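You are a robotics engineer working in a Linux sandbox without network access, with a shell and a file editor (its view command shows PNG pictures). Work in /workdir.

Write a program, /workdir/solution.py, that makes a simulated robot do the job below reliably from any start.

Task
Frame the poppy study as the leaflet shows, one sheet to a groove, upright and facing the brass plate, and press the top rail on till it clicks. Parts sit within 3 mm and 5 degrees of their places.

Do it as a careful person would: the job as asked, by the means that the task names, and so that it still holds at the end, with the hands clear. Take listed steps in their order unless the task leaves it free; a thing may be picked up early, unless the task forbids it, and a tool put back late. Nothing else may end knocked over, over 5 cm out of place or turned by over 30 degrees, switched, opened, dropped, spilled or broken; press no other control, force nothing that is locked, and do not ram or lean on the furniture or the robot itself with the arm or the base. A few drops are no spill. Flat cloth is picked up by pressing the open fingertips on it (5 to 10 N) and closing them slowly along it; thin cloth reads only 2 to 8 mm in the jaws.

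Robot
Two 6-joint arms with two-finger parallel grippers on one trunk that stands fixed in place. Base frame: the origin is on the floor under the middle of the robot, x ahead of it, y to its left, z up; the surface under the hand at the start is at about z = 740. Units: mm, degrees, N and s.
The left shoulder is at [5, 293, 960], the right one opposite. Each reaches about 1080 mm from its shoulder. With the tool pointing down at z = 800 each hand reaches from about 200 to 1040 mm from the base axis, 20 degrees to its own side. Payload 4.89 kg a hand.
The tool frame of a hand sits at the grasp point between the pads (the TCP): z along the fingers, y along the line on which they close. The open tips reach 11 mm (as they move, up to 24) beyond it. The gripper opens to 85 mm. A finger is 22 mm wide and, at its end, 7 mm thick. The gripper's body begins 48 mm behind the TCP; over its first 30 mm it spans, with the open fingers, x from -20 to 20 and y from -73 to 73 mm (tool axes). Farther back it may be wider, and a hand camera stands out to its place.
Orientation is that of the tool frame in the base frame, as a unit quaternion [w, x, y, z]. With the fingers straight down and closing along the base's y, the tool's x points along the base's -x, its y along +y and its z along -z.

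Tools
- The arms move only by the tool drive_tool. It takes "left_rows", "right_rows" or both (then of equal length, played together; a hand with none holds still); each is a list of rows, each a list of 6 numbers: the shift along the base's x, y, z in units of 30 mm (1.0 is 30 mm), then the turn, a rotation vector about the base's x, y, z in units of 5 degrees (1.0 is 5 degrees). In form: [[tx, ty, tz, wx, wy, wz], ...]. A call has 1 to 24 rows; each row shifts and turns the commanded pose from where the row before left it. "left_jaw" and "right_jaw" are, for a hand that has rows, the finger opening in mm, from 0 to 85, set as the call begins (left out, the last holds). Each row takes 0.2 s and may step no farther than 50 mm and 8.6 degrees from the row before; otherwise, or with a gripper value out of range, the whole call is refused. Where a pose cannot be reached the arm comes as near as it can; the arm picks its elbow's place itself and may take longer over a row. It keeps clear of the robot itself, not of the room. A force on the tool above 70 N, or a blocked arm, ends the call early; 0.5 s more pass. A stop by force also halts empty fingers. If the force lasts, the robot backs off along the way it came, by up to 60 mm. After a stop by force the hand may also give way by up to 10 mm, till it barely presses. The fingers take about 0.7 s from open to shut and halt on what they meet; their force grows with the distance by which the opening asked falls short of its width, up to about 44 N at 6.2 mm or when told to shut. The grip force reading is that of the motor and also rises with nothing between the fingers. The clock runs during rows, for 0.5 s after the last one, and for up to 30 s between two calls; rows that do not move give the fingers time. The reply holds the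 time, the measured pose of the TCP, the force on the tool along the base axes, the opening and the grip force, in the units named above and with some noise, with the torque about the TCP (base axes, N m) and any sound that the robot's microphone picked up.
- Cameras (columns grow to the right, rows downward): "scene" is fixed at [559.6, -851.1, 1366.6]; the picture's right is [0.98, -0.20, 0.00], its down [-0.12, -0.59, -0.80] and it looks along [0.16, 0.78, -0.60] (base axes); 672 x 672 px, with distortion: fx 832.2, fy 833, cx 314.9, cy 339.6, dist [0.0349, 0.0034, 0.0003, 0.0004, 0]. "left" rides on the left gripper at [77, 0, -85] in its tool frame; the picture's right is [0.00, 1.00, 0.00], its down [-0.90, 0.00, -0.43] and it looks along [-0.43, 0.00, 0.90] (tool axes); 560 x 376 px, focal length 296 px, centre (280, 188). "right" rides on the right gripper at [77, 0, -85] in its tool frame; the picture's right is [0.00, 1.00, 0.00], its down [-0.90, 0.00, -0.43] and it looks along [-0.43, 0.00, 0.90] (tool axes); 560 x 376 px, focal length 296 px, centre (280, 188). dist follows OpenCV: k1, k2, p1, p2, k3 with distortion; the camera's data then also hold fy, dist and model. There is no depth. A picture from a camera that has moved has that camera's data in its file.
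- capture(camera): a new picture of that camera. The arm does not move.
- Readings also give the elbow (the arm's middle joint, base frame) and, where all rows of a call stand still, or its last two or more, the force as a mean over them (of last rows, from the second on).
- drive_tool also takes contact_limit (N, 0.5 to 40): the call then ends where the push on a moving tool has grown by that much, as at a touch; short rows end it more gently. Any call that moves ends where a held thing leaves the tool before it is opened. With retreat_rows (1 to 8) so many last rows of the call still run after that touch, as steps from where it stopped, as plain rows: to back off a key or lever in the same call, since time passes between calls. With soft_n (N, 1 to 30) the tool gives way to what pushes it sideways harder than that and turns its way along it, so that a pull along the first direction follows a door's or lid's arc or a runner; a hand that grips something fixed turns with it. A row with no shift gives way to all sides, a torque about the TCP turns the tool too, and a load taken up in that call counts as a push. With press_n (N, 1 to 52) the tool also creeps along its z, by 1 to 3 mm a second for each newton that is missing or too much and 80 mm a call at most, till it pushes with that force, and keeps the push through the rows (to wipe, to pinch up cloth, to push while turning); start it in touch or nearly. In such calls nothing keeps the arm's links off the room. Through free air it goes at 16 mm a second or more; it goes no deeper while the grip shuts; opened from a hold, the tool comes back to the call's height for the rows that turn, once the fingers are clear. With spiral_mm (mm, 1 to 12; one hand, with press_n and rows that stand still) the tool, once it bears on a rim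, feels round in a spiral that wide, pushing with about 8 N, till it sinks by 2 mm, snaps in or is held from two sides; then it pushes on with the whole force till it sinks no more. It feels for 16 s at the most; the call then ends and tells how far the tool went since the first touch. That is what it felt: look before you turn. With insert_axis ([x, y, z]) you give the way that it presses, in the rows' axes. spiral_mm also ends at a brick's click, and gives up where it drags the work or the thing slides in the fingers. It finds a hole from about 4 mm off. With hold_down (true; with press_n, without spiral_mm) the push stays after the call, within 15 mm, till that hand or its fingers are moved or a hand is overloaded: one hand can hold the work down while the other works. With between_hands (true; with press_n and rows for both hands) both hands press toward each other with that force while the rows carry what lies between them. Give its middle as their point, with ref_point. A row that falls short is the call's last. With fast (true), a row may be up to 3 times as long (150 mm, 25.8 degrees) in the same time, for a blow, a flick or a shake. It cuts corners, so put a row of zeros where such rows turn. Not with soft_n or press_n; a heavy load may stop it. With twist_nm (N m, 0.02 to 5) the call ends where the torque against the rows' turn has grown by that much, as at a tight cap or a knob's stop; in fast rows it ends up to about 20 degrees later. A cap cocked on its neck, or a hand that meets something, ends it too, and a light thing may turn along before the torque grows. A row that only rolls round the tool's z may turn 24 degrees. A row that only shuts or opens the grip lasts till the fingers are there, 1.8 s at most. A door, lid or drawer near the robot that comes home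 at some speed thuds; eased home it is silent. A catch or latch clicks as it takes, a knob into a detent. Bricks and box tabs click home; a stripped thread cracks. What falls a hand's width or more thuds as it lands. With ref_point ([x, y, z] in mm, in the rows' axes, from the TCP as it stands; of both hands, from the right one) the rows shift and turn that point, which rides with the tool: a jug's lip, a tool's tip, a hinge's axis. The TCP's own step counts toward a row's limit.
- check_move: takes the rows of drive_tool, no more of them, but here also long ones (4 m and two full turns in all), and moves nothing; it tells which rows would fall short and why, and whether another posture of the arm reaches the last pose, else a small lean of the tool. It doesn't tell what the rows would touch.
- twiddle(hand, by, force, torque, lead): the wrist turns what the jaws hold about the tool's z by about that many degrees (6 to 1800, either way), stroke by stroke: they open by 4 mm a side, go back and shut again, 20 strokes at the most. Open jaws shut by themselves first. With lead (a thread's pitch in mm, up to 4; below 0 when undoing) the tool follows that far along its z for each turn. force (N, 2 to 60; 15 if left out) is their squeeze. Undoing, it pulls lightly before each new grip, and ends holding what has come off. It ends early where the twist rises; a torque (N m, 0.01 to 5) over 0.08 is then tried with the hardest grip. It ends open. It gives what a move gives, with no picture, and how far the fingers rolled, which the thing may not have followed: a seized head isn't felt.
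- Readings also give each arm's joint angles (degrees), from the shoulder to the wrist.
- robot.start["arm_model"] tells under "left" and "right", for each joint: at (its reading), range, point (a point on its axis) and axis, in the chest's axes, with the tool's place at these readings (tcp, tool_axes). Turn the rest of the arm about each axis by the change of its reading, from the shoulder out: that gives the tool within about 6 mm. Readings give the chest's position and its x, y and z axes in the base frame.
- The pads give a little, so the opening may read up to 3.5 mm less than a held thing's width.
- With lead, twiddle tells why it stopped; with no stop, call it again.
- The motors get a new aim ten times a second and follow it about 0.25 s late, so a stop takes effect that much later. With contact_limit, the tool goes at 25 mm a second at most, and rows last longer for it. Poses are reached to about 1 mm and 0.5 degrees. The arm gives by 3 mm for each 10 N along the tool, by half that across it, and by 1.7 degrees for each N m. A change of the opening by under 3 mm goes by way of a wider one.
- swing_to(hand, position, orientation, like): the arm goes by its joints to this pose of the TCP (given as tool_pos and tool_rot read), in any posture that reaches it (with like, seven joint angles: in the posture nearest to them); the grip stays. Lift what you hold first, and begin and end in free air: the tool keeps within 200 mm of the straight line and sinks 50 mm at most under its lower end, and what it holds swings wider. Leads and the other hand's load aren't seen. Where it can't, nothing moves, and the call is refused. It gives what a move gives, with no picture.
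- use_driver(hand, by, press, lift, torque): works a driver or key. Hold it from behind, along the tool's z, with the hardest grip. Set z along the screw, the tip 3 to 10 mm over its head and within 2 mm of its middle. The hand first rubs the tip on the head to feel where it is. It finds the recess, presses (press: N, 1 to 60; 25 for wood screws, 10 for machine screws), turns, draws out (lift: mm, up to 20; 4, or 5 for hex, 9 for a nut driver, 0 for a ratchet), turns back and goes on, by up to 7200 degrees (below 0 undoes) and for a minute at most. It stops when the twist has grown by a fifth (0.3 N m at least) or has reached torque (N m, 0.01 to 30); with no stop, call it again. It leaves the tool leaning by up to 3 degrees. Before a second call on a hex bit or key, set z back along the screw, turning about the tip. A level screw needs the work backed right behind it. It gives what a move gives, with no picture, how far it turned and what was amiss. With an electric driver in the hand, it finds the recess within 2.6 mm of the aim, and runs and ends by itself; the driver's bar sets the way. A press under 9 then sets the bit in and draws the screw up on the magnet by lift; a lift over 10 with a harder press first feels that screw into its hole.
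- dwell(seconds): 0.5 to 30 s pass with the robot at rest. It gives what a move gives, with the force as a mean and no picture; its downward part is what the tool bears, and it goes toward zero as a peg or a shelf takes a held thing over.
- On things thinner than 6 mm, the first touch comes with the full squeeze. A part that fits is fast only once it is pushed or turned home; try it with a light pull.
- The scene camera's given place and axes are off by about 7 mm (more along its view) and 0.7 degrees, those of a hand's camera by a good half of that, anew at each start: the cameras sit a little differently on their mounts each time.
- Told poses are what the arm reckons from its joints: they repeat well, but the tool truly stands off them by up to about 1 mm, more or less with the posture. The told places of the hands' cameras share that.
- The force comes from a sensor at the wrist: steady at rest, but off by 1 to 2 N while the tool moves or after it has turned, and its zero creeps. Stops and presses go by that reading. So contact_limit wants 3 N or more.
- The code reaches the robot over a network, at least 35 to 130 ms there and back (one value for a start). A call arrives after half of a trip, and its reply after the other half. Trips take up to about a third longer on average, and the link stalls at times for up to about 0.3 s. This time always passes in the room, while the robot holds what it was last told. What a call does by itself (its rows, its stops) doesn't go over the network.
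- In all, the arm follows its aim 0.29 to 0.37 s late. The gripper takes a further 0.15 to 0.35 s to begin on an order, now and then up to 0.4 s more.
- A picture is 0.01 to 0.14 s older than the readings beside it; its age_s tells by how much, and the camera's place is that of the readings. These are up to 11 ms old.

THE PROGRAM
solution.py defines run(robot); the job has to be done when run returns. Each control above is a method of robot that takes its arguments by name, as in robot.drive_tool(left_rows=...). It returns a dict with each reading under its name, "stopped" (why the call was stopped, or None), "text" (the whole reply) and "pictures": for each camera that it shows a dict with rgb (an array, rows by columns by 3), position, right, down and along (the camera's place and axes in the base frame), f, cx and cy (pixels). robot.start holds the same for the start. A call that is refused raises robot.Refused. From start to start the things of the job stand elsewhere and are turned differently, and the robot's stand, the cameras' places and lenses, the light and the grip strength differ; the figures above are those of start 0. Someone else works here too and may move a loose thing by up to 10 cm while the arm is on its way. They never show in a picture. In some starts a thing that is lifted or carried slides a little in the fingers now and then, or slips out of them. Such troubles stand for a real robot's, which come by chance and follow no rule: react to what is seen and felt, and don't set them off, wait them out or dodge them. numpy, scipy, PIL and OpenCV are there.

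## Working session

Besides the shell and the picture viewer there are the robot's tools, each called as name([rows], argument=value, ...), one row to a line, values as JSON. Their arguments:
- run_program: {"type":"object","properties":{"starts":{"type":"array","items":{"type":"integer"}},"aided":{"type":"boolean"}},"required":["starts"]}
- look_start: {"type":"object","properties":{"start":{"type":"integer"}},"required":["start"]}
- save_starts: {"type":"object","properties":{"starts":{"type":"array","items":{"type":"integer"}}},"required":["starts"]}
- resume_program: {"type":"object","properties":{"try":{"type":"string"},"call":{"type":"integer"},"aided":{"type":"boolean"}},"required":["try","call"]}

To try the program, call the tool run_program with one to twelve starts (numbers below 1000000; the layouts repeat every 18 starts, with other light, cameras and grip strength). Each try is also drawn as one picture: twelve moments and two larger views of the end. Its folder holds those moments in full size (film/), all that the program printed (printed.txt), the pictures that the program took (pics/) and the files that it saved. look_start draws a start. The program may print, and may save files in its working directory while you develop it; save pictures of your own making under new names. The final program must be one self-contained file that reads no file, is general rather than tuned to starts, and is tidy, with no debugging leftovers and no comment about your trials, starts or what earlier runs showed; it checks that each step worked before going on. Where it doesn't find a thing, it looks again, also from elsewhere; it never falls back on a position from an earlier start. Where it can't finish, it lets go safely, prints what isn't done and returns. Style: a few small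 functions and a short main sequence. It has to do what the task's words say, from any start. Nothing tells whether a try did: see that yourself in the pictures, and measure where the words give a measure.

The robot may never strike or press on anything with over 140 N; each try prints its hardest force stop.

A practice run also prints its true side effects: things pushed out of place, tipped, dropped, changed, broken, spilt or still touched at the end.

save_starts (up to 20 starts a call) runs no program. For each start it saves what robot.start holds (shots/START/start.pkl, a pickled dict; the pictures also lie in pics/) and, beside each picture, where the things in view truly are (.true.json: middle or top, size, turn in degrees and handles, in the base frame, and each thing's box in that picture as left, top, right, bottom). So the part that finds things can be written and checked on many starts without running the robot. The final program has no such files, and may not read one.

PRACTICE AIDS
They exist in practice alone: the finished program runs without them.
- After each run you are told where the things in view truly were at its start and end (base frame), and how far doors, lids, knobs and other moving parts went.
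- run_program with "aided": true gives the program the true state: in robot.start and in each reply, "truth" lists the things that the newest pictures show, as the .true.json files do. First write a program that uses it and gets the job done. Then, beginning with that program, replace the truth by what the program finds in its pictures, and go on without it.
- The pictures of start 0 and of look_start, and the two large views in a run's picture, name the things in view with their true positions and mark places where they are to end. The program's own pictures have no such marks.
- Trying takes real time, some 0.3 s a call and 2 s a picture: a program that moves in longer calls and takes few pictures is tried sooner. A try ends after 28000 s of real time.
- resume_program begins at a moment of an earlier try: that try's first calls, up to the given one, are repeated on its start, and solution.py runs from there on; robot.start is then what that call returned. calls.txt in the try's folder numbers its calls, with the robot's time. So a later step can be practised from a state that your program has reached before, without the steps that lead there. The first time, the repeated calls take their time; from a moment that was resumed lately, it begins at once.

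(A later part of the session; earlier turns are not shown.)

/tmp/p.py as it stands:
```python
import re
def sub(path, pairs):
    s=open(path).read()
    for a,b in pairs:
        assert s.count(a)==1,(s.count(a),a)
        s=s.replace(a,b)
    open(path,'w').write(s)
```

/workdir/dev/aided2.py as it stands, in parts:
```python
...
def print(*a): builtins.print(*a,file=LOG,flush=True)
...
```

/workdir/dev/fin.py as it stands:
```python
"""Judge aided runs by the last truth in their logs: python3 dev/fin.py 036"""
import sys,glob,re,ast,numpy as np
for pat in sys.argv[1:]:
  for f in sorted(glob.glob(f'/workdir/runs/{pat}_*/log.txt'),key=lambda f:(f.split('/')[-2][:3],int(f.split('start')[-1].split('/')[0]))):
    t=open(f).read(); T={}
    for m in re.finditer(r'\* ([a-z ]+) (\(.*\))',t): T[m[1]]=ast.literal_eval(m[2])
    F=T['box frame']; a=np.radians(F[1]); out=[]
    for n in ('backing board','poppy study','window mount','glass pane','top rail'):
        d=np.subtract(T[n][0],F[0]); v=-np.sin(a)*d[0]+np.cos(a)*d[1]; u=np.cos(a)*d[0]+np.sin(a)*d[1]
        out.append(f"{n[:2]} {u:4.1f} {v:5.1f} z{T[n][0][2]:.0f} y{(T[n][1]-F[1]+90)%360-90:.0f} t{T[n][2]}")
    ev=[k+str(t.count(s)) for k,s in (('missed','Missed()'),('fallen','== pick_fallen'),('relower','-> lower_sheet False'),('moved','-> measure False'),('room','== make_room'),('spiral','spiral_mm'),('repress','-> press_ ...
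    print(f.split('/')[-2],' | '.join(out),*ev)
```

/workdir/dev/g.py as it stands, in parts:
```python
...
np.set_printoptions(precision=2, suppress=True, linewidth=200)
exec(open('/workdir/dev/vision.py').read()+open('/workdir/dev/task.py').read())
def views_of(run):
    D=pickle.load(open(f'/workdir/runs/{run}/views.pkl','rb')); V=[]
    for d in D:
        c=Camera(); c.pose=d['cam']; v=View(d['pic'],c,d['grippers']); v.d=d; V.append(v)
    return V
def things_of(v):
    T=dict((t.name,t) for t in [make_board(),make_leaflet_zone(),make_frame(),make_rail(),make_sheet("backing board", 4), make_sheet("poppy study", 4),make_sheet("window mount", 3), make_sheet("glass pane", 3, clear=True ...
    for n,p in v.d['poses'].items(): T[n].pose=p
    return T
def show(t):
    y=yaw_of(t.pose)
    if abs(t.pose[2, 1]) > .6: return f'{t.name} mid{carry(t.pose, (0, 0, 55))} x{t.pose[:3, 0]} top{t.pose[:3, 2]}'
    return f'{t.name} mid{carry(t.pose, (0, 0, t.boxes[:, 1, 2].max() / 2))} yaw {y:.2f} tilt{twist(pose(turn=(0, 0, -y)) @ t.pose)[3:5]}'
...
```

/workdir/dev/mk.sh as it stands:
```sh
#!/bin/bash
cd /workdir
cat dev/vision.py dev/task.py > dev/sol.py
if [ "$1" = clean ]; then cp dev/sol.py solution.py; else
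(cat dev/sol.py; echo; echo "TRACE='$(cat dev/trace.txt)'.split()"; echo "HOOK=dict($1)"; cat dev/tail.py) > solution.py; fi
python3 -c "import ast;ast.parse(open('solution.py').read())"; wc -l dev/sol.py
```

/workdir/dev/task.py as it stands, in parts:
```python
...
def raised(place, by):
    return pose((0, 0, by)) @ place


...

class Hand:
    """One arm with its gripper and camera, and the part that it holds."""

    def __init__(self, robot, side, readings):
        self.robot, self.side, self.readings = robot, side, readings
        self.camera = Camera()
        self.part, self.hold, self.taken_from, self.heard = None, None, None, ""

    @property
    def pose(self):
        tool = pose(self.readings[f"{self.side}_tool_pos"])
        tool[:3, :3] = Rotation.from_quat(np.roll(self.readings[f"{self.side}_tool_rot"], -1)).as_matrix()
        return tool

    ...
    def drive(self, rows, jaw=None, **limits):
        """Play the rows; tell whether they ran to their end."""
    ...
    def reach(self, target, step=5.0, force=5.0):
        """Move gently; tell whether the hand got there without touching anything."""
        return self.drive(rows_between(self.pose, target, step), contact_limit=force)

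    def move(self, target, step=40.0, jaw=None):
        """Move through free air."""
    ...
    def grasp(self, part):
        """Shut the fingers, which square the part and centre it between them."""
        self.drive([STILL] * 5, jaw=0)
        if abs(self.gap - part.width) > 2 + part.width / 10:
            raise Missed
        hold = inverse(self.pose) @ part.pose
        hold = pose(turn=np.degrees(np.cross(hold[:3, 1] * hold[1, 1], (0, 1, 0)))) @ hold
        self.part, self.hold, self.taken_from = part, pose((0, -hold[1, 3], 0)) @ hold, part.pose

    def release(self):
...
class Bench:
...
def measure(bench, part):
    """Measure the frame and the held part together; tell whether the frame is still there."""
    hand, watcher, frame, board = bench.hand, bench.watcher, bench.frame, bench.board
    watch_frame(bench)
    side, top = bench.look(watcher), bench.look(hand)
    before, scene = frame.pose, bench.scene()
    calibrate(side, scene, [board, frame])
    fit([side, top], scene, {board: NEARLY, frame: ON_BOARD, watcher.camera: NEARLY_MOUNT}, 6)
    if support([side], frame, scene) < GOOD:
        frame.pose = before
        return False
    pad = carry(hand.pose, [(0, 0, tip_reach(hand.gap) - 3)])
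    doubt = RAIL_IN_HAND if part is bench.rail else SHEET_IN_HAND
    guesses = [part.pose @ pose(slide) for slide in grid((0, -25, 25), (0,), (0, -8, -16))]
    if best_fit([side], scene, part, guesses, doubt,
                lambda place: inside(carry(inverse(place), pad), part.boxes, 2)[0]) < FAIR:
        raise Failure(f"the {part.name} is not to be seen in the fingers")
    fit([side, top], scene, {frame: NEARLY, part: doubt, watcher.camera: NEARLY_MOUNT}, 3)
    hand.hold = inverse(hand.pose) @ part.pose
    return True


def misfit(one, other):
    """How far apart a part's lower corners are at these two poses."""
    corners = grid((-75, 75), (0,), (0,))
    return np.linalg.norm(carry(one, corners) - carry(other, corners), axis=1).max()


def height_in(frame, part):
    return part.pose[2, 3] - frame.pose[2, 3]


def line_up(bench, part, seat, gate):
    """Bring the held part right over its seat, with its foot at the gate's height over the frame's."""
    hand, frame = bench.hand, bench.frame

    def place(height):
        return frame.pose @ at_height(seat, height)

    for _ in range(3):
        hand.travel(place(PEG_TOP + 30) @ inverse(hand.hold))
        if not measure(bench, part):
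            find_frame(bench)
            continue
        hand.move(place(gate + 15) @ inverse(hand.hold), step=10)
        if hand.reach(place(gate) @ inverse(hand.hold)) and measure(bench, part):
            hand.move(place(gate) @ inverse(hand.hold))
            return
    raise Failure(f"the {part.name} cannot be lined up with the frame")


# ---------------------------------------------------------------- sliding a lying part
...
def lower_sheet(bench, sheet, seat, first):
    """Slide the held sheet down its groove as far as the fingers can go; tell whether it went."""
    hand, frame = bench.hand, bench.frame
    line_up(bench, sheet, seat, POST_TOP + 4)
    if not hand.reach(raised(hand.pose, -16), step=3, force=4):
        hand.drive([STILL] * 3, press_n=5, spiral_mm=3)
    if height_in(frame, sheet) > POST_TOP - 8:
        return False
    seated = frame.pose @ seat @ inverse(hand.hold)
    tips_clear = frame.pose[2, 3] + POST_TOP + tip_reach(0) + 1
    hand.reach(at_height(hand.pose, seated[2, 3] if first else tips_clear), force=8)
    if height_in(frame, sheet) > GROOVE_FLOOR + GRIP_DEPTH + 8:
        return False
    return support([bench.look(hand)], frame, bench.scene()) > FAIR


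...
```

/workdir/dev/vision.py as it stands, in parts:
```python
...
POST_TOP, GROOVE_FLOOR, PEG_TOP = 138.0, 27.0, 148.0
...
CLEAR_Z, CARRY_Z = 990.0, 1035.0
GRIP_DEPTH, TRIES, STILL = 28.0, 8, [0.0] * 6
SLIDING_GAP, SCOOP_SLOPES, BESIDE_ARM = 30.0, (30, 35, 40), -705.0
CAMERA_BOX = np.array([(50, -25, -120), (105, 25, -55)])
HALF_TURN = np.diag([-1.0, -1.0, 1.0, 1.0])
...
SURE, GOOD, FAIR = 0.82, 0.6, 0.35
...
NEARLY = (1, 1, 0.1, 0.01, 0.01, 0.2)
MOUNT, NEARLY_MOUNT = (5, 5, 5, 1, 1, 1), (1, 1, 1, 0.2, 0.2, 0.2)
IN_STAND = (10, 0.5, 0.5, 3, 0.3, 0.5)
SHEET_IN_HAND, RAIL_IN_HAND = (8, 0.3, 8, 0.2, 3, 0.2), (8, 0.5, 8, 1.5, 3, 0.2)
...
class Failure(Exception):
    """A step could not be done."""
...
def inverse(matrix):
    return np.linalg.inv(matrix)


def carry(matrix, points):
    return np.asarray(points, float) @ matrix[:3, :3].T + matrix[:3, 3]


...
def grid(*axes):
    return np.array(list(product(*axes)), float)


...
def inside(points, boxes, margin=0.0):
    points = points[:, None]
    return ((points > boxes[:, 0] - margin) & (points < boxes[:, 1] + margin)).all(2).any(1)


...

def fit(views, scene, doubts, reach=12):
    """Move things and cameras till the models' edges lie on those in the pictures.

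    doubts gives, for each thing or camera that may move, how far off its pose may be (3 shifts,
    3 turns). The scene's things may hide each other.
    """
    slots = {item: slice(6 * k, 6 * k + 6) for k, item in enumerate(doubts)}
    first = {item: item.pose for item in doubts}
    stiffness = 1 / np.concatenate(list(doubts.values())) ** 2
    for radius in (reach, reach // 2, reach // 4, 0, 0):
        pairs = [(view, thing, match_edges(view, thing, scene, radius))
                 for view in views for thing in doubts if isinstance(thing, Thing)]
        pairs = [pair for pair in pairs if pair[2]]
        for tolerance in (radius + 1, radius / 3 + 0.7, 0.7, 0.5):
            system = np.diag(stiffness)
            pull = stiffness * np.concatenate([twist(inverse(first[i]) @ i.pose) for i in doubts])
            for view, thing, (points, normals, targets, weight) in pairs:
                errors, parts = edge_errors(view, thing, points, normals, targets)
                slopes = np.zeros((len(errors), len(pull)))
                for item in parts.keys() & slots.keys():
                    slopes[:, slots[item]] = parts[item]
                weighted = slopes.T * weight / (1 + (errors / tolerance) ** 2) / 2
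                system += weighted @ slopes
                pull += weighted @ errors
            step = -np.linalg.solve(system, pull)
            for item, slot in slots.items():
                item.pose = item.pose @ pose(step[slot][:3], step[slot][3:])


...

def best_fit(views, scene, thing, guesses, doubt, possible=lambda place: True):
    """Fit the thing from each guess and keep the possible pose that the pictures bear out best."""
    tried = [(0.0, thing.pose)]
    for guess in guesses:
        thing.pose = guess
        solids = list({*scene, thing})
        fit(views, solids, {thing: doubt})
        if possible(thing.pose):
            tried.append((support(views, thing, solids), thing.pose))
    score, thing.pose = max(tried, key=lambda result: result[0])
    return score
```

View /workdir/v/a.png

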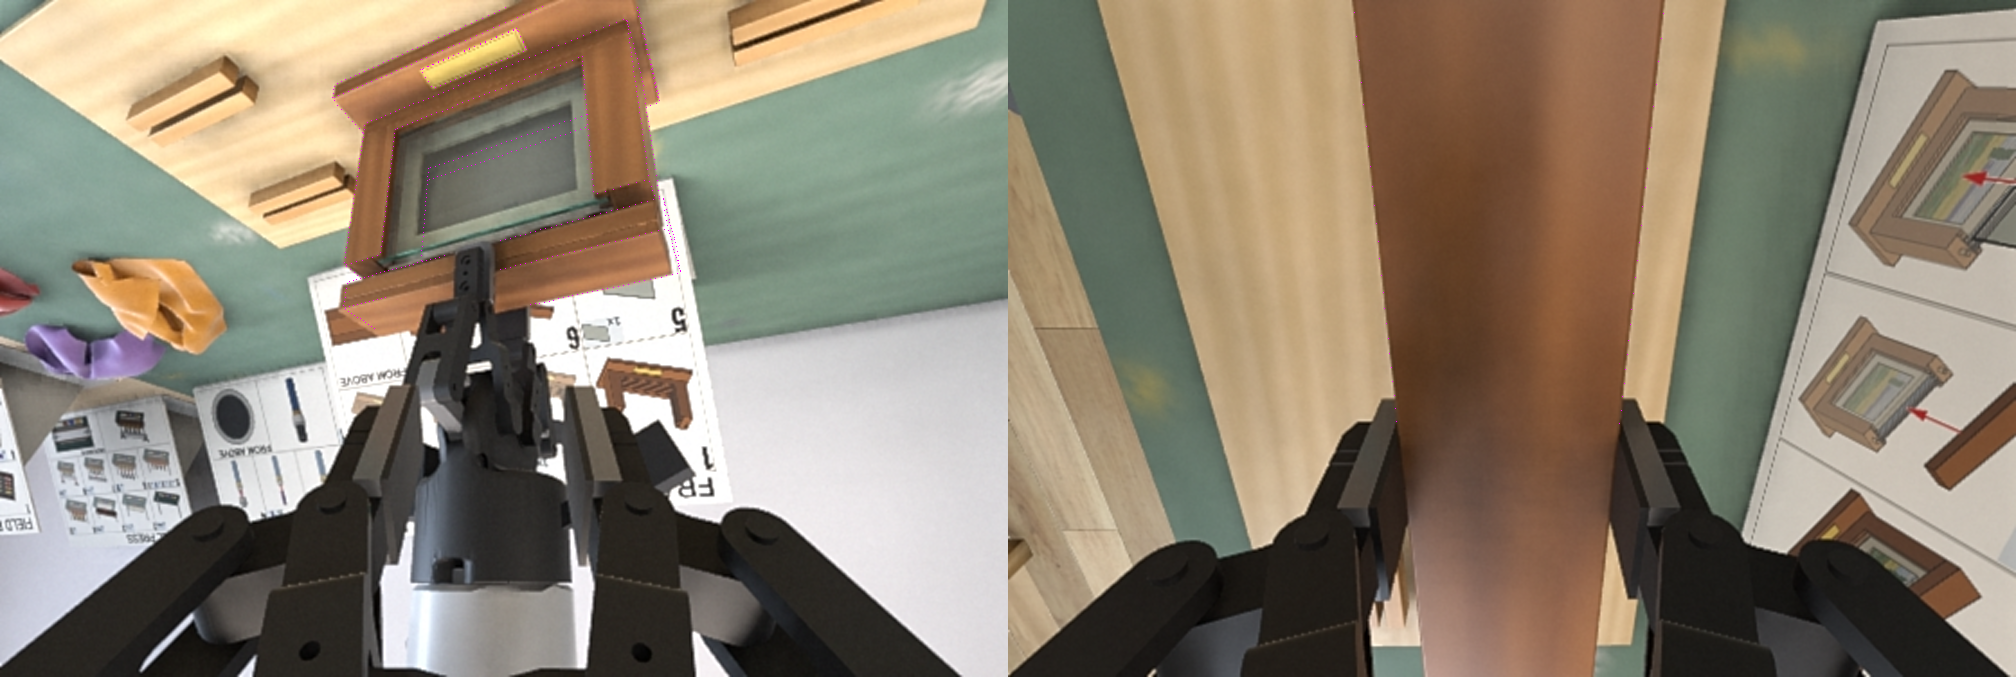

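```bash
cd /workdir && cat >> /tmp/b.py <<'E'
A=[(np.r_[r['after'][1][0]-r['after'][0][0], r['after'][1][1]-r['after'][0][1]],r['after'][1][2]) for r in rows if r['name'][0]!='t']
for st in (False,True):
    d=np.array([a for a,s in A if s==st]); print('stopped',st,len(d),d.mean(0),d.std(0))
E
python3 /tmp/b.py 036 037 038 039 040 041 | tail -2
```

```text
stopped False 115 [  0.03   0.02 -16.12  -0.  ] [0.35 0.3  0.38 0.06]
stopped True 12 [ 0.13 -0.1  -5.2   0.03] [0.27 0.24 0.94 0.06]
```

```bash
cd /workdir && cat > /tmp/e.py <<'E'
exec(open('/tmp/p.py').read())
sub('/workdir/dev/task.py',[
('''    line_up(bench, sheet, seat, POST_TOP + 4)
    if not hand.reach(raised(hand.pose, -16), step=3, force=4):
        hand.drive([STILL] * 3, press_n=5, spiral_mm=3)
    if height_in(frame, sheet) > POST_TOP - 8:
        return False
''','''    for nudge in NUDGES:
        line_up(bench, sheet, seat @ pose((0, nudge, 0)), POST_TOP + 4)
        if hand.reach(raised(hand.pose, -16), step=3, force=4):
            break
    else:
        raise Failure(f"the {sheet.name} does not enter its groove")
'''),
('''        hold = inverse(self.pose) @ part.pose
        hold = pose(turn=np.degrees(np.cross(hold[:3, 1] * hold[1, 1], (0, 1, 0)))) @ hold
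        self.part, self.hold, self.taken_from = part, pose((0, -hold[1, 3], 0)) @ hold, part.pose
''','''        self.part, self.hold, self.taken_from = part, squared(inverse(self.pose) @ part.pose), part.pose
'''),
('''        """Shut the fingers, which square the part and centre it between them."""
''',''),
('''class Hand:''','''def squared(hold):
    """A held part's pose in tool axes, once the pads have squared it and centred it between them."""
    hold = pose(turn=np.degrees(np.cross(hold[:3, 1] * hold[1, 1], (0, 1, 0)))) @ hold
    return pose((0, -hold[1, 3], 0)) @ hold


class Hand:'''),
('''    doubt = RAIL_IN_HAND if part is bench.rail else SHEET_IN_HAND
    guesses = [part.pose @ pose(slide) for slide in grid((0, -25, 25), (0,), (0, -8, -16))]
    if best_fit([side], scene, part, guesses, doubt,
                lambda place: inside(carry(inverse(place), pad), part.boxes, 2)[0]) < FAIR:
        raise Failure(f"the {part.name} is not to be seen in the fingers")
    fit([side, top], scene, {frame: NEARLY, part: doubt, watcher.camera: NEARLY_MOUNT}, 3)
''','''    from_side, from_both = (RAIL_IN_HAND,) * 2 if part is bench.rail else (BETWEEN_PADS, SHEET_IN_HAND)
    guesses = [hand.pose @ squared(hand.hold) @ pose(slide) for slide in grid((0, -25, 25), (0,), (0, -8, -16))]
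    if best_fit([side], scene, part, guesses, from_side,
                lambda place: inside(carry(inverse(place), pad), part.boxes, 2)[0], (12, 3)) < FAIR:
        raise Failure(f"the {part.name} is not to be seen in the fingers")
    fit([side, top], scene, {frame: NEARLY, part: from_both, watcher.camera: NEARLY_MOUNT}, 3)
'''),
('''        if hand.reach(place(gate) @ inverse(hand.hold)) and measure(bench, part):
            hand.move(place(gate) @ inverse(hand.hold))
            return
''','''        if hand.reach(place(gate) @ inverse(hand.hold)) and measure(bench, part):
            for _ in range(5):
                if misfit(part.pose, place(gate)) > 0.8:
                    hand.move(place(gate) @ inverse(hand.hold))
            return
'''),
])
sub('/workdir/dev/vision.py',[
('''possible=lambda place: True):''','''possible=lambda place: True, reaches=(12,)):'''),
('''    for guess in guesses:
        thing.pose = guess
        solids = list({*scene, thing})
        fit(views, solids, {thing: doubt})
''','''    for guess, reach in product(guesses, reaches):
        thing.pose = guess
        solids = list({*scene, thing})
        fit(views, solids, {thing: doubt}, reach)
'''),
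("def fit(views, scene, doubts, reach=12):","def fit(views, scene, doubts, reach):"),
("IN_STAND = (10, 0.5, 0.5, 3, 0.3, 0.5)","IN_STAND, BETWEEN_PADS = (10, 0.5, 0.5, 3, 0.3, 0.5), (8, 0.01, 8, 0.01, 3, 0.01)"),
("GRIP_DEPTH, TRIES, STILL = 28.0, 8, [0.0] * 6\n","GRIP_DEPTH, TRIES, STILL = 28.0, 8, [0.0] * 6\nNUDGES = (0, 0, 1.2, -1.2, 0, 2, -2, 0.6, -0.6)\n"),
])
sub('/workdir/dev/fin.py',[("('relower','-> lower_sheet False')","('relower','-> lower_sheet False'),('bump',\"'contact_limit': 4} STOP\")"),
("if s in t]","if s in t]\n    ev=[e if e[:4]!='bump' else 'bump'+str(int(e[4:])-t.count('== feel_seated')) for e in ev]; ev=[e for e in ev if e!='bump0']")])
E
python3 /tmp/e.py; dev/mk.sh
cat > /tmp/a.py <<'E'
exec(open('/workdir/dev/g.py').read())
V=views_of('036_start39'); side,top=V[94],V[95]; T=things_of(side); part=T['top rail']; scene=[x for x in T.values() if x.pose is not None]
hold=inverse(V[93].grippers[0][0])@things_of(V[93])['top rail'].pose
g=[top.grippers[0][0]@squared(hold)@pose(s) for s in grid((0,-25,25),(0,),(0,-8,-16))]
for r in ((12,),(12,3)): print(best_fit([side],scene,part,g,RAIL_IN_HAND,reaches=r),show(part))
E
python3 /tmp/a.py
```

```text
1119 dev/sol.py
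0.8087431693989071 top rail mid[ 721.59 -243.74  909.2 ] yaw -90.21 tilt[ 0.2  -0.37]
0.8232044198895028 top rail mid[ 721.65 -248.06  909.21] yaw -90.14 tilt[ 0.19 -0.34]
```

```bash
cd /workdir && dev/mk.sh "poppy=1,deaf=1"
```

```text
1119 dev/sol.py
```

run_program(starts=[65,59,56,63], aided=true)

```text
start 65: the program ran to its end; ended at 676 s after 389 calls; force stops 0; side effects: none; picture: runs/043_start65/film.png
truly, at the start (base frame, mm): box frame middle [703.0, -281.0, 822.0], turned -173.0 degrees; glass pane middle [645.0, -69.0, 803.0], turned -89.0 degrees; window mount middle [765.0, -477.0, 803.0], turned -89.0 degrees; poppy study middle [651.0, -479.0, 803.0], turned -89.0 degrees; backing board middle [755.0, -67.0, 803.0], turned -89.0 degrees; top rail middle [553.0, -111.0, 756.0], turned 93.0 degrees; framing board middle [693.0, -273.0, 753.0], turned -89.0 degrees
truly, at the end (base frame, mm): box frame middle [703.0, -281.0, 822.0], turned -173.0 degrees; glass pane middle [702.0, -268.0, 830.0], turned -173.0 degrees; window mount middle [703.0, -276.0, 830.0], turned -173.0 degrees; poppy study middle [704.0, -285.0, 830.0], turned -173.0 degrees; top rail middle [703.0, -281.0, 896.0], turned -173.0 degrees; framing board middle [693.0, -273.0, 753.0], turned -89.0 degrees; frame leaflet middle [992.0, -372.0, 873.0], turned -99.0 degrees
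The study is framed and the top rail has clicked on.

start 59: the program ran to its end; ended at 236 s after 129 calls; force stops 0; side effects: none; picture: runs/043_start59/film.png
truly, at the start (base frame, mm): box frame middle [704.0, -253.0, 822.0], turned 165.0 degrees; glass pane middle [647.0, -3.0, 803.0], turned -91.0 degrees; window mount middle [750.0, -415.0, 803.0], turned -91.0 degrees; poppy study middle [637.0, -413.0, 803.0], turned -91.0 degrees; backing board middle [757.0, -5.0, 803.0], turned -91.0 degrees; top rail middle [607.0, -45.0, 757.0], turned 88.0 degrees; framing board middle [687.0, -209.0, 753.0], turned -91.0 degrees; yellow painting shirt middle [671.0, 435.0, 764.0], its own corners (two of the hem, then the upper outer ends) [[647.0, 462.0, 741.0], [634.0, 414.0, 742.0], [696.0, 344.0, 741.0], [576.0, 513.0, 743.0]], the middle of its top edge [674.0, 476.0, 741.0], 25% lying open
truly, at the end (base frame, mm): box frame middle [704.0, -253.0, 822.0], turned 165.0 degrees; glass pane middle [647.0, -3.0, 803.0], turned -91.0 degrees; window mount middle [747.0, -415.0, 803.0], turned -92.0 degrees; poppy study middle [690.0, -414.0, 768.0], turned -92.0 degrees; backing board middle [701.0, -266.0, 830.0], turned 166.0 degrees; top rail middle [607.0, -45.0, 757.0], turned 88.0 degrees; framing board middle [687.0, -209.0, 753.0], turned -91.0 degrees; frame leaflet middle [983.0, -293.0, 873.0], turned -87.0 degrees; yellow painting shirt middle [671.0, 435.0, 764.0], its own corners (two of the hem, then the upper outer ends) [[647.0, 462.0, 741.0], [634.0, 414.0, 742.0], [696.0, 344.0, 741.0], [576.0, 513.0, 743.0]], the middle of its top edge [674.0, 476.0, 741.0], 25% lying open
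Stopped: the poppy study does not go into its groove. Not fitted: poppy study, window mount, glass pane, top rail.

start 56: the program ran to its end; ended at 642 s after 366 calls; force stops 0; side effects: none; picture: runs/043_start56/film.png
truly, at the start (base frame, mm): box frame middle [767.0, -309.0, 822.0], turned -91.0 degrees; glass pane middle [686.0, -103.0, 803.0], turned -91.0 degrees; window mount middle [793.0, -514.0, 803.0], turned -91.0 degrees; poppy study middle [679.0, -513.0, 803.0], turned -91.0 degrees; backing board middle [796.0, -104.0, 803.0], turned -91.0 degrees; top rail middle [624.0, -83.0, 757.0], turned 79.0 degrees; framing board middle [727.0, -308.0, 753.0], turned -91.0 degrees
truly, at the end (base frame, mm): box frame middle [767.0, -310.0, 822.0], turned -91.0 degrees; glass pane middle [754.0, -310.0, 830.0], turned -91.0 degrees; window mount middle [762.0, -309.0, 830.0], turned -91.0 degrees; poppy study middle [772.0, -310.0, 830.0], turned -91.0 degrees; top rail middle [767.0, -310.0, 896.0], turned -91.0 degrees; framing board middle [727.0, -308.0, 753.0], turned -91.0 degrees; frame leaflet middle [1036.0, -385.0, 873.0], turned -85.0 degrees; yellow painting shirt middle [721.0, 335.0, 764.0], its own corners (two of the hem, then the upper outer ends) [[697.0, 362.0, 741.0], [684.0, 315.0, 742.0], [746.0, 244.0, 741.0], [626.0, 413.0, 743.0]], the middle of its top edge [724.0, 376.0, 741.0], 25% lying open
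The study is framed and the top rail has clicked on.

start 63: the program ran to its end; ended at 397 s after 213 calls; force stops 0; side effects: none; picture: runs/043_start63/film.png
truly, at the start (base frame, mm): box frame middle [797.0, -268.0, 822.0], turned 90.0 degrees; glass pane middle [648.0, -51.0, 803.0], turned -90.0 degrees; window mount middle [763.0, -461.0, 803.0], turned -90.0 degrees; poppy study middle [649.0, -461.0, 803.0], turned -90.0 degrees; backing board middle [758.0, -51.0, 803.0], turned -90.0 degrees; top rail middle [579.0, -196.0, 757.0], turned 100.0 degrees; framing board middle [693.0, -256.0, 753.0], turned -90.0 degrees
truly, at the end (base frame, mm): box frame middle [797.0, -268.0, 822.0], turned 90.0 degrees; glass pane middle [648.0, -51.0, 803.0], turned -90.0 degrees; window mount middle [765.0, -461.0, 803.0], turned -90.0 degrees; poppy study middle [521.0, -721.0, 742.0], turned 64.0 degrees; backing board middle [784.0, -268.0, 830.0], turned 90.0 degrees; top rail middle [579.0, -196.0, 757.0], turned 100.0 degrees; red duster middle [669.0, -953.0, 754.0], its own corners [[752.0, -892.0, 741.0], [749.0, -1006.0, 741.0], [678.0, -1067.0, 741.0], [548.0, -923.0, 741.0]], 42% lying open; orange duster middle [849.0, -789.0, 755.0], its own corners [[868.0, -763.0, 741.0], [879.0, -847.0, 741.0], [809.0, -740.0, 741.0], [793.0, -678.0, 741.0]], 35% lying open
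Stopped: the fallen poppy study is out of reach. Not fitted: poppy study, window mount, glass pane, top rail.
```

```bash
cd /workdir && cat dev/mk.sh && cat runs/043_start59/log.txt | cut -c1-220 | head -150
```

```text
#!/bin/bash
cd /workdir
cat dev/vision.py dev/task.py > dev/sol.py
if [ "$1" = clean ]; then cp dev/sol.py solution.py; else
(cat dev/sol.py; echo; echo "TRACE='$(cat dev/trace.txt)'.split()"; echo "HOOK=dict($1)"; cat dev/tail.py) > solution.py; fi
python3 -c "import ast;ast.parse(open('solution.py').read())"; wc -l dev/sol.py
      * box frame ([704.0, -253.0, 822.0], 165.0, 0, [748.0, 896.0])
      * glass pane ([647.0, -3.0, 803.0], -91.0, 0, [748.0, 858.0])
      * window mount ([750.0, -415.0, 803.0], -91.0, 4, [748.0, 858.0])
      * poppy study ([637.0, -413.0, 803.0], -91.0, 0, [748.0, 858.0])
      * backing board ([757.0, -5.0, 803.0], -91.0, 0, [748.0, 858.0])
      * top rail ([607.0, -45.0, 757.0], 88.0, 0, [748.0, 767.0])
      * framing board ([687.0, -209.0, 753.0], -91.0, 0, [740.0, 766.0])
== survey
 == find_board
  #1 2.4 l [449.5, 298.6, 1099.6] 0.1 F [0.6, -0.6, 0.2] gap 85.1 0.0   
  #2 4.7 r [600.1, -259.8, 1120.0] -0.1 F [0.1, -0.5, 0.1] gap 85.1 0.1   
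  view 0 right
  #4 6.6 r [730.7, -259.9, 1118.9] -0.1 F [-0.5, 0.4, -0.1] gap 85.1 0.0   
        * frame leaflet ([983.0, -293.0, 873.0], -87.0, 0, [740.0, 1005.0])
  view 1 right
  best_fit [0, 1] 24 0.90 framing board mid[ 687.87 -206.85  748.56] yaw -91.83 tilt[0. 0.]
 == find_frame
  #6 10.8 r [600.5, -260.3, 1119.9] 0.3 F [-0.2, 0.2, 0.1] gap 85.1 0.1   
  view 2 right
  #8 12.6 r [730.6, -259.8, 1119.8] -0.1 F [-0.7, -0.1, 0.0] gap 85.1 0.0   
  view 3 right
  best_fit [2, 3] 24 0.96 box frame mid[ 703.89 -251.85  809.89] yaw 164.90 tilt[-0.  0.]
 #10 17.0 r [609.3, -53.6, 1025.2] -1.6 F [0.8, -0.7, -0.6] gap 85.1 0.1   
 view 4 right
 #12 19.7 r [599.1, -354.9, 1024.3] -2.0 F [0.7, -1.1, 0.0] gap 85.1 0.1   
 view 5 right
 #14 22.7 r [704.2, -252.7, 1014.9] 70.0 F [2.6, -3.4, -1.4] gap 85.1 0.0   
 view 6 right
 #16 27.4 r [703.9, -250.9, 1014.8] -70.0 F [-2.7, 3.2, 1.7] gap 85.1 0.1   
 view 7 right
 fit [2, 3, 4, 5, 6, 7] framing board mid[ 687.12 -208.32  756.06] yaw -91.36 tilt[-0.  0.] [0.94 0.92 0.7  0.81 0.7  0.94]
 fit [2, 3, 4, 5, 6, 7] box frame mid[ 704.02 -252.65  817.53] yaw 165.31 tilt[-0.  0.] [0.96 0.97 0.94 0.96 0.96 0.91]
 fit [2, 3, 4, 5, 6, 7] cam [ 0.01  4.51 -7.14  0.27 -0.05 -0.49]
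 fit [2, 3, 4, 5, 6, 7] framing board mid[ 687.12 -208.32  756.27] yaw -91.35 tilt[-0.  0.] [0.94 0.92 0.7  0.81 0.7  0.94]
 fit [2, 3, 4, 5, 6, 7] box frame mid[ 703.99 -252.65  817.78] yaw 165.32 tilt[-0.  0.] [0.96 0.97 0.95 0.96 0.96 0.92]
 fit [2, 3, 4, 5, 6, 7] cam [ 0.01  4.66 -7.33  0.28 -0.04 -0.49]
 support [2] box frame 0.96
 support [3] box frame 0.97
 support [6] box frame 0.96
 support [7] box frame 0.92
 colour box frame [195.08 172.3  100.02]
 colour box frame [145.13 108.13  82.78]
 == name_sheets
  colour framing board [170.15 149.   117.47]
  best_fit [4, 5] 9 1.00 sheet mid[647.15  -2.45 802.15] yaw -91.76 tilt[-0.3  -0.03]
  colour sheet [161.49 152.66 113.02]
  best_fit [4, 5] 9 0.99 sheet mid[ 637.27 -412.12  802.62] yaw -91.25 tilt[-0.14  0.06]
  colour sheet [103.49 135.25 175.65]
  best_fit [4, 5] 9 1.00 sheet mid[757.01  -4.83 802.68] yaw -91.70 tilt[-0.02 -0.15]
  colour sheet [45.05 46.25 48.56]
  best_fit [4, 5] 9 0.99 sheet mid[ 751.12 -414.9   802.78] yaw -91.19 tilt[-3.93  0.14]
  colour sheet [168.77 170.64 159.25]
== frame_sheet backing board
 == pick_from_stand backing board
  #18 31.5 r [692.3, -3.5, 986.4] -1.3 F [0.7, -0.8, -0.9] gap 38.1 0.1 {'right_jaw': 38}  
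  view 8 right
  #20 34.9 r [758.0, -5.0, 989.3] 88.4 F [3.1, -4.1, -2.1] gap 38.1 0.0   
  #21 36.3 r [756.3, -4.7, 938.8] 88.9 F [3.5, -4.0, -2.3] gap 38.1 0.0   
  view 9 right
  fit [8, 9] framing board mid[ 686.69 -208.37  756.27] yaw -91.37 tilt[-0. -0.] [0.51 0.96]
  best_fit [8, 9] 9 1.00 backing board mid[756.98  -4.78 802.9 ] yaw -91.41 tilt[ 0.13 -0.03]
  #23 38.2 r [756.9, -4.9, 889.0] 88.9 F [3.3, -4.1, -2.1] gap 38.1 0.1   
  #24 40.6 r [757.0, -4.7, 853.2] 88.4 F [-0.3, 0.3, 0.1] gap 38.1 0.1 {'contact_limit': 5.0}  
  #25 42.9 r [757.0, -4.7, 853.1] 88.4 F [-0.1, 0.5, -0.1] gap 3.8 30.9 {'right_jaw': 0}  
        * backing board ([757.0, -5.0, 803.0], -92.0, 0, [748.0, 858.0])
 -> pick_from_stand True
 #26 45.9 r [756.8, -4.9, 1035.0] 88.4 F [-0.4, 0.3, -1.3] gap 3.8 30.8   
       * backing board ([757.0, -5.0, 985.0], -92.0, 0, [930.0, 1040.0])
 == lower_sheet backing board
  == line_up backing board
   #27 49.5 r [701.4, -266.2, 1032.4] -14.9 F [-4.0, 5.6, 1.8] gap 3.8 31.8   
         * backing board ([700.0, -266.0, 977.0], 165.0, 0, [922.0, 1032.0])
   == measure backing board
    #28 53.0 l [717.4, -95.6, 1051.9] -95.4 F [-0.4, -0.1, 4.2] gap 85.1 0.0   
    view 10 left
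    view 11 right
    fit [10, 11] framing board mid[ 687.   -208.29  756.27] yaw -91.33 tilt[-0.  0.] [0.96 0.98]
    fit [10, 11] box frame mid[ 703.96 -252.51  817.76] yaw 165.34 tilt[0. 0.] [0.95 0.98]
    fit [10, 11] cam [ 3.79  3.86 -4.54  0.31  0.04 -0.06]
    support [10] box frame 0.95
    best_fit [10] 9 1.00 backing board mid[ 700.56 -266.19  977.41] yaw 165.18 tilt[0.01 0.08]
    fit [10, 11] box frame mid[ 703.91 -252.54  817.75] yaw 165.34 tilt[0. 0.] [0.95 0.98]
    fit [10, 11] backing board mid[ 700.73 -265.65  977.64] yaw 165.03 tilt[ 0.3  -0.01] [1.   0.53]
    fit [10, 11] cam [ 3.8   3.87 -4.69  0.3   0.04 -0.08]
   -> measure True
   #31 55.3 r [700.6, -266.3, 1015.9] -14.4 F [-3.3, 4.8, 1.9] gap 3.8 30.8   
         * backing board ([700.0, -266.0, 960.0], 166.0, 0, [905.0, 1015.0])
   #32 56.9 r [700.9, -266.5, 1000.5] -14.8 F [0.0, 0.0, -0.9] gap 3.8 31.8 {'contact_limit': 5.0}  
         * backing board ([700.0, -266.0, 945.0], 165.0, 1, [890.0, 1000.0])
   == measure backing board
    view 12 left
          * backing board ([701.0, -266.0, 945.0], 165.0, 1, [890.0, 1000.0])
    view 13 right
    fit [12, 13] framing board mid[ 687.05 -208.41  756.29] yaw -91.33 tilt[-0.  0.] [0.81 0.98]
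    fit [12, 13] box frame mid[ 703.93 -252.82  817.74] yaw 165.36 tilt[0. 0.] [0.93 0.97]
    fit [12, 13] cam [ 3.19  4.99 -3.71  0.48  0.12 -0.04]
    support [12] box frame 0.93
    best_fit [12] 9 0.98 backing board mid[ 700.51 -265.83  945.56] yaw 165.18 tilt[-0.57  0.1 ]
    fit [12, 13] box frame mid[ 703.93 -252.81  817.73] yaw 165.36 tilt[0. 0.] [0.94 0.98]
    fit [12, 13] backing board mid[ 700.56 -265.45  945.76] yaw 165.07 tilt[-0.36  0.13] [0.99 0.54]
    fit [12, 13] cam [ 3.14  4.71 -4.11  0.42  0.13 -0.04]
   -> measure True
   misfit 1.15 [-0.06 -0.75  0.03 -0.36  0.12 -0.29]
   #35 59.0 r [701.2, -266.3, 1000.5] -14.3 F [0.3, 0.0, -0.5] gap 3.8 30.9   
         * backing board ([700.0, -266.0, 945.0], 166.0, 0, [890.0, 1000.0])
   misfit 1.05 [ 0.52 -0.47  0.03 -0.07 -0.3   0.28]
   #36 60.4 r [701.5, -267.1, 1000.3] -14.7 F [-0.1, 0.0, -0.6] gap 3.8 31.0   
         * backing board ([701.0, -267.0, 945.0], 165.0, 0, [889.0, 1000.0])
   misfit 1.49 [-1.31  0.27 -0.18 -0.05  0.4  -0.18]
   #37 61.5 r [700.3, -266.8, 1000.8] -14.7 F [0.1, 0.0, -0.9] gap 3.8 31.3   
         * backing board ([699.0, -266.0, 945.0], 165.0, 0, [890.0, 1000.0])
   misfit 1.50 [ 0.71  1.05  0.32  0.35 -0.01 -0.18]
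   #38 62.7 r [701.2, -266.6, 1000.5] -14.3 F [-0.6, 0.0, -0.7] gap 3.8 30.6   
         * backing board ([700.0, -266.0, 945.0], 166.0, 0, [890.0, 1000.0])
   misfit 0.79 [ 0.44 -0.18  0.03 -0.07 -0.3   0.28]
  #39 64.7 r [701.4, -267.0, 984.4] -14.3 F [-0.5, 0.2, 0.1] gap 3.8 31.0 {'contact_limit': 4}  
        * window mount ([751.0, -415.0, 803.0], -91.0, 4, [748.0, 858.0])
        * backing board ([700.0, -266.0, 929.0], 166.0, 0, [873.0, 984.0])
  #40 69.4 r [701.2, -266.6, 886.0] -14.3 F [-0.4, -0.8, -0.2] gap 3.8 31.1 {'contact_limit': 8}  
        * backing board ([700.0, -266.0, 831.0], 166.0, 0, [775.0, 886.0])
        * backing board ([700.0, -266.0, 830.0], 166.0, 0, [775.0, 886.0])
  view 14 right
  support [14] box frame 0.84
 -> lower_sheet True
 #42 71.5 r [701.1, -266.7, 886.0] -14.3 F [0.0, -0.5, 0.1] gap 22.1 0.0 {'right_jaw': 21.8}  
       * backing board ([700.0, -266.0, 830.0], 166.0, 0, [775.0, 885.0])
 == feel_seated backing board
  #43 72.8 r [701.7, -266.5, 952.8] -14.3 F [0.4, -0.7, -0.5] gap 22.1 0.0   
  #44 74.8 r [701.6, -266.5, 952.8] -14.3 F [0.1, -0.3, -0.2] gap 0.0 28.1 {'right_jaw': 0}  
  #45 77.7 r [701.8, -266.3, 908.7] -14.3 F [-0.1, 0.6, 0.9] gap 0.0 24.8 {'contact_limit': 4} STOP  the force on the tool changed by as much as  
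        * backing board ([701.0, -266.0, 830.0], 166.0, 0, [775.0, 885.0])
== frame_sheet poppy study
 == pick_from_stand poppy study
  #46 81.3 l [449.6, 299.3, 1099.9] 0.1 F [1.0, 0.5, 0.7] gap 85.1 0.0   
  #47 82.9 r [701.6, -266.4, 989.9] -14.3 F [-0.1, 0.4, -0.3] gap 0.0 28.4   
  #48 84.8 r [572.4, -411.1, 986.8] -1.4 F [1.5, -0.9, -0.3] gap 38.1 0.1 {'right_jaw': 38}  
  view 15 right
  #50 88.3 r [636.8, -412.5, 990.3] 88.5 F [3.8, -4.2, -2.9] gap 38.1 0.1   
  #51 89.7 r [637.7, -411.3, 938.2] 88.5 F [4.0, -4.4, -1.9] gap 38.1 0.0   
  view 16 right
  fit [15, 16] framing board mid[ 687.18 -208.18  756.3 ] yaw -91.33 tilt[-0.  0.] [0.84 0.87]
  best_fit [15, 16] 9 1.00 poppy study mid[ 637.25 -412.22  802.72] yaw -91.32 tilt[0.13 0.05]
  #53 91.6 r [637.4, -412.5, 889.2] 88.9 F [3.8, -4.5, -1.6] gap 38.1 0.0   
  #54 94.0 r [637.4, -412.7, 853.4] 88.9 F [-0.2, 0.2, -0.1] gap 38.1 0.2 {'contact_limit': 5.0}  
  #55 96.3 r [637.3, -412.6, 853.4] 88.9 F [-0.2, 0.4, -0.4] gap 3.8 30.5 {'right_jaw': 0}  
 -> pick_from_stand True
 HOOK topple poppy study 1
 #56 98.1 r [637.1, -412.6, 877.6] 88.9 F [-0.2, -0.4, -1.4] gap 3.8 30.3   
       * poppy study ([637.0, -413.0, 827.0], -91.0, 0, [772.0, 882.0])
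 #57 99.7 r [659.5, -413.2, 874.6] 88.7 F [-1.0, 0.0, -0.6] gap 3.8 30.7   
```

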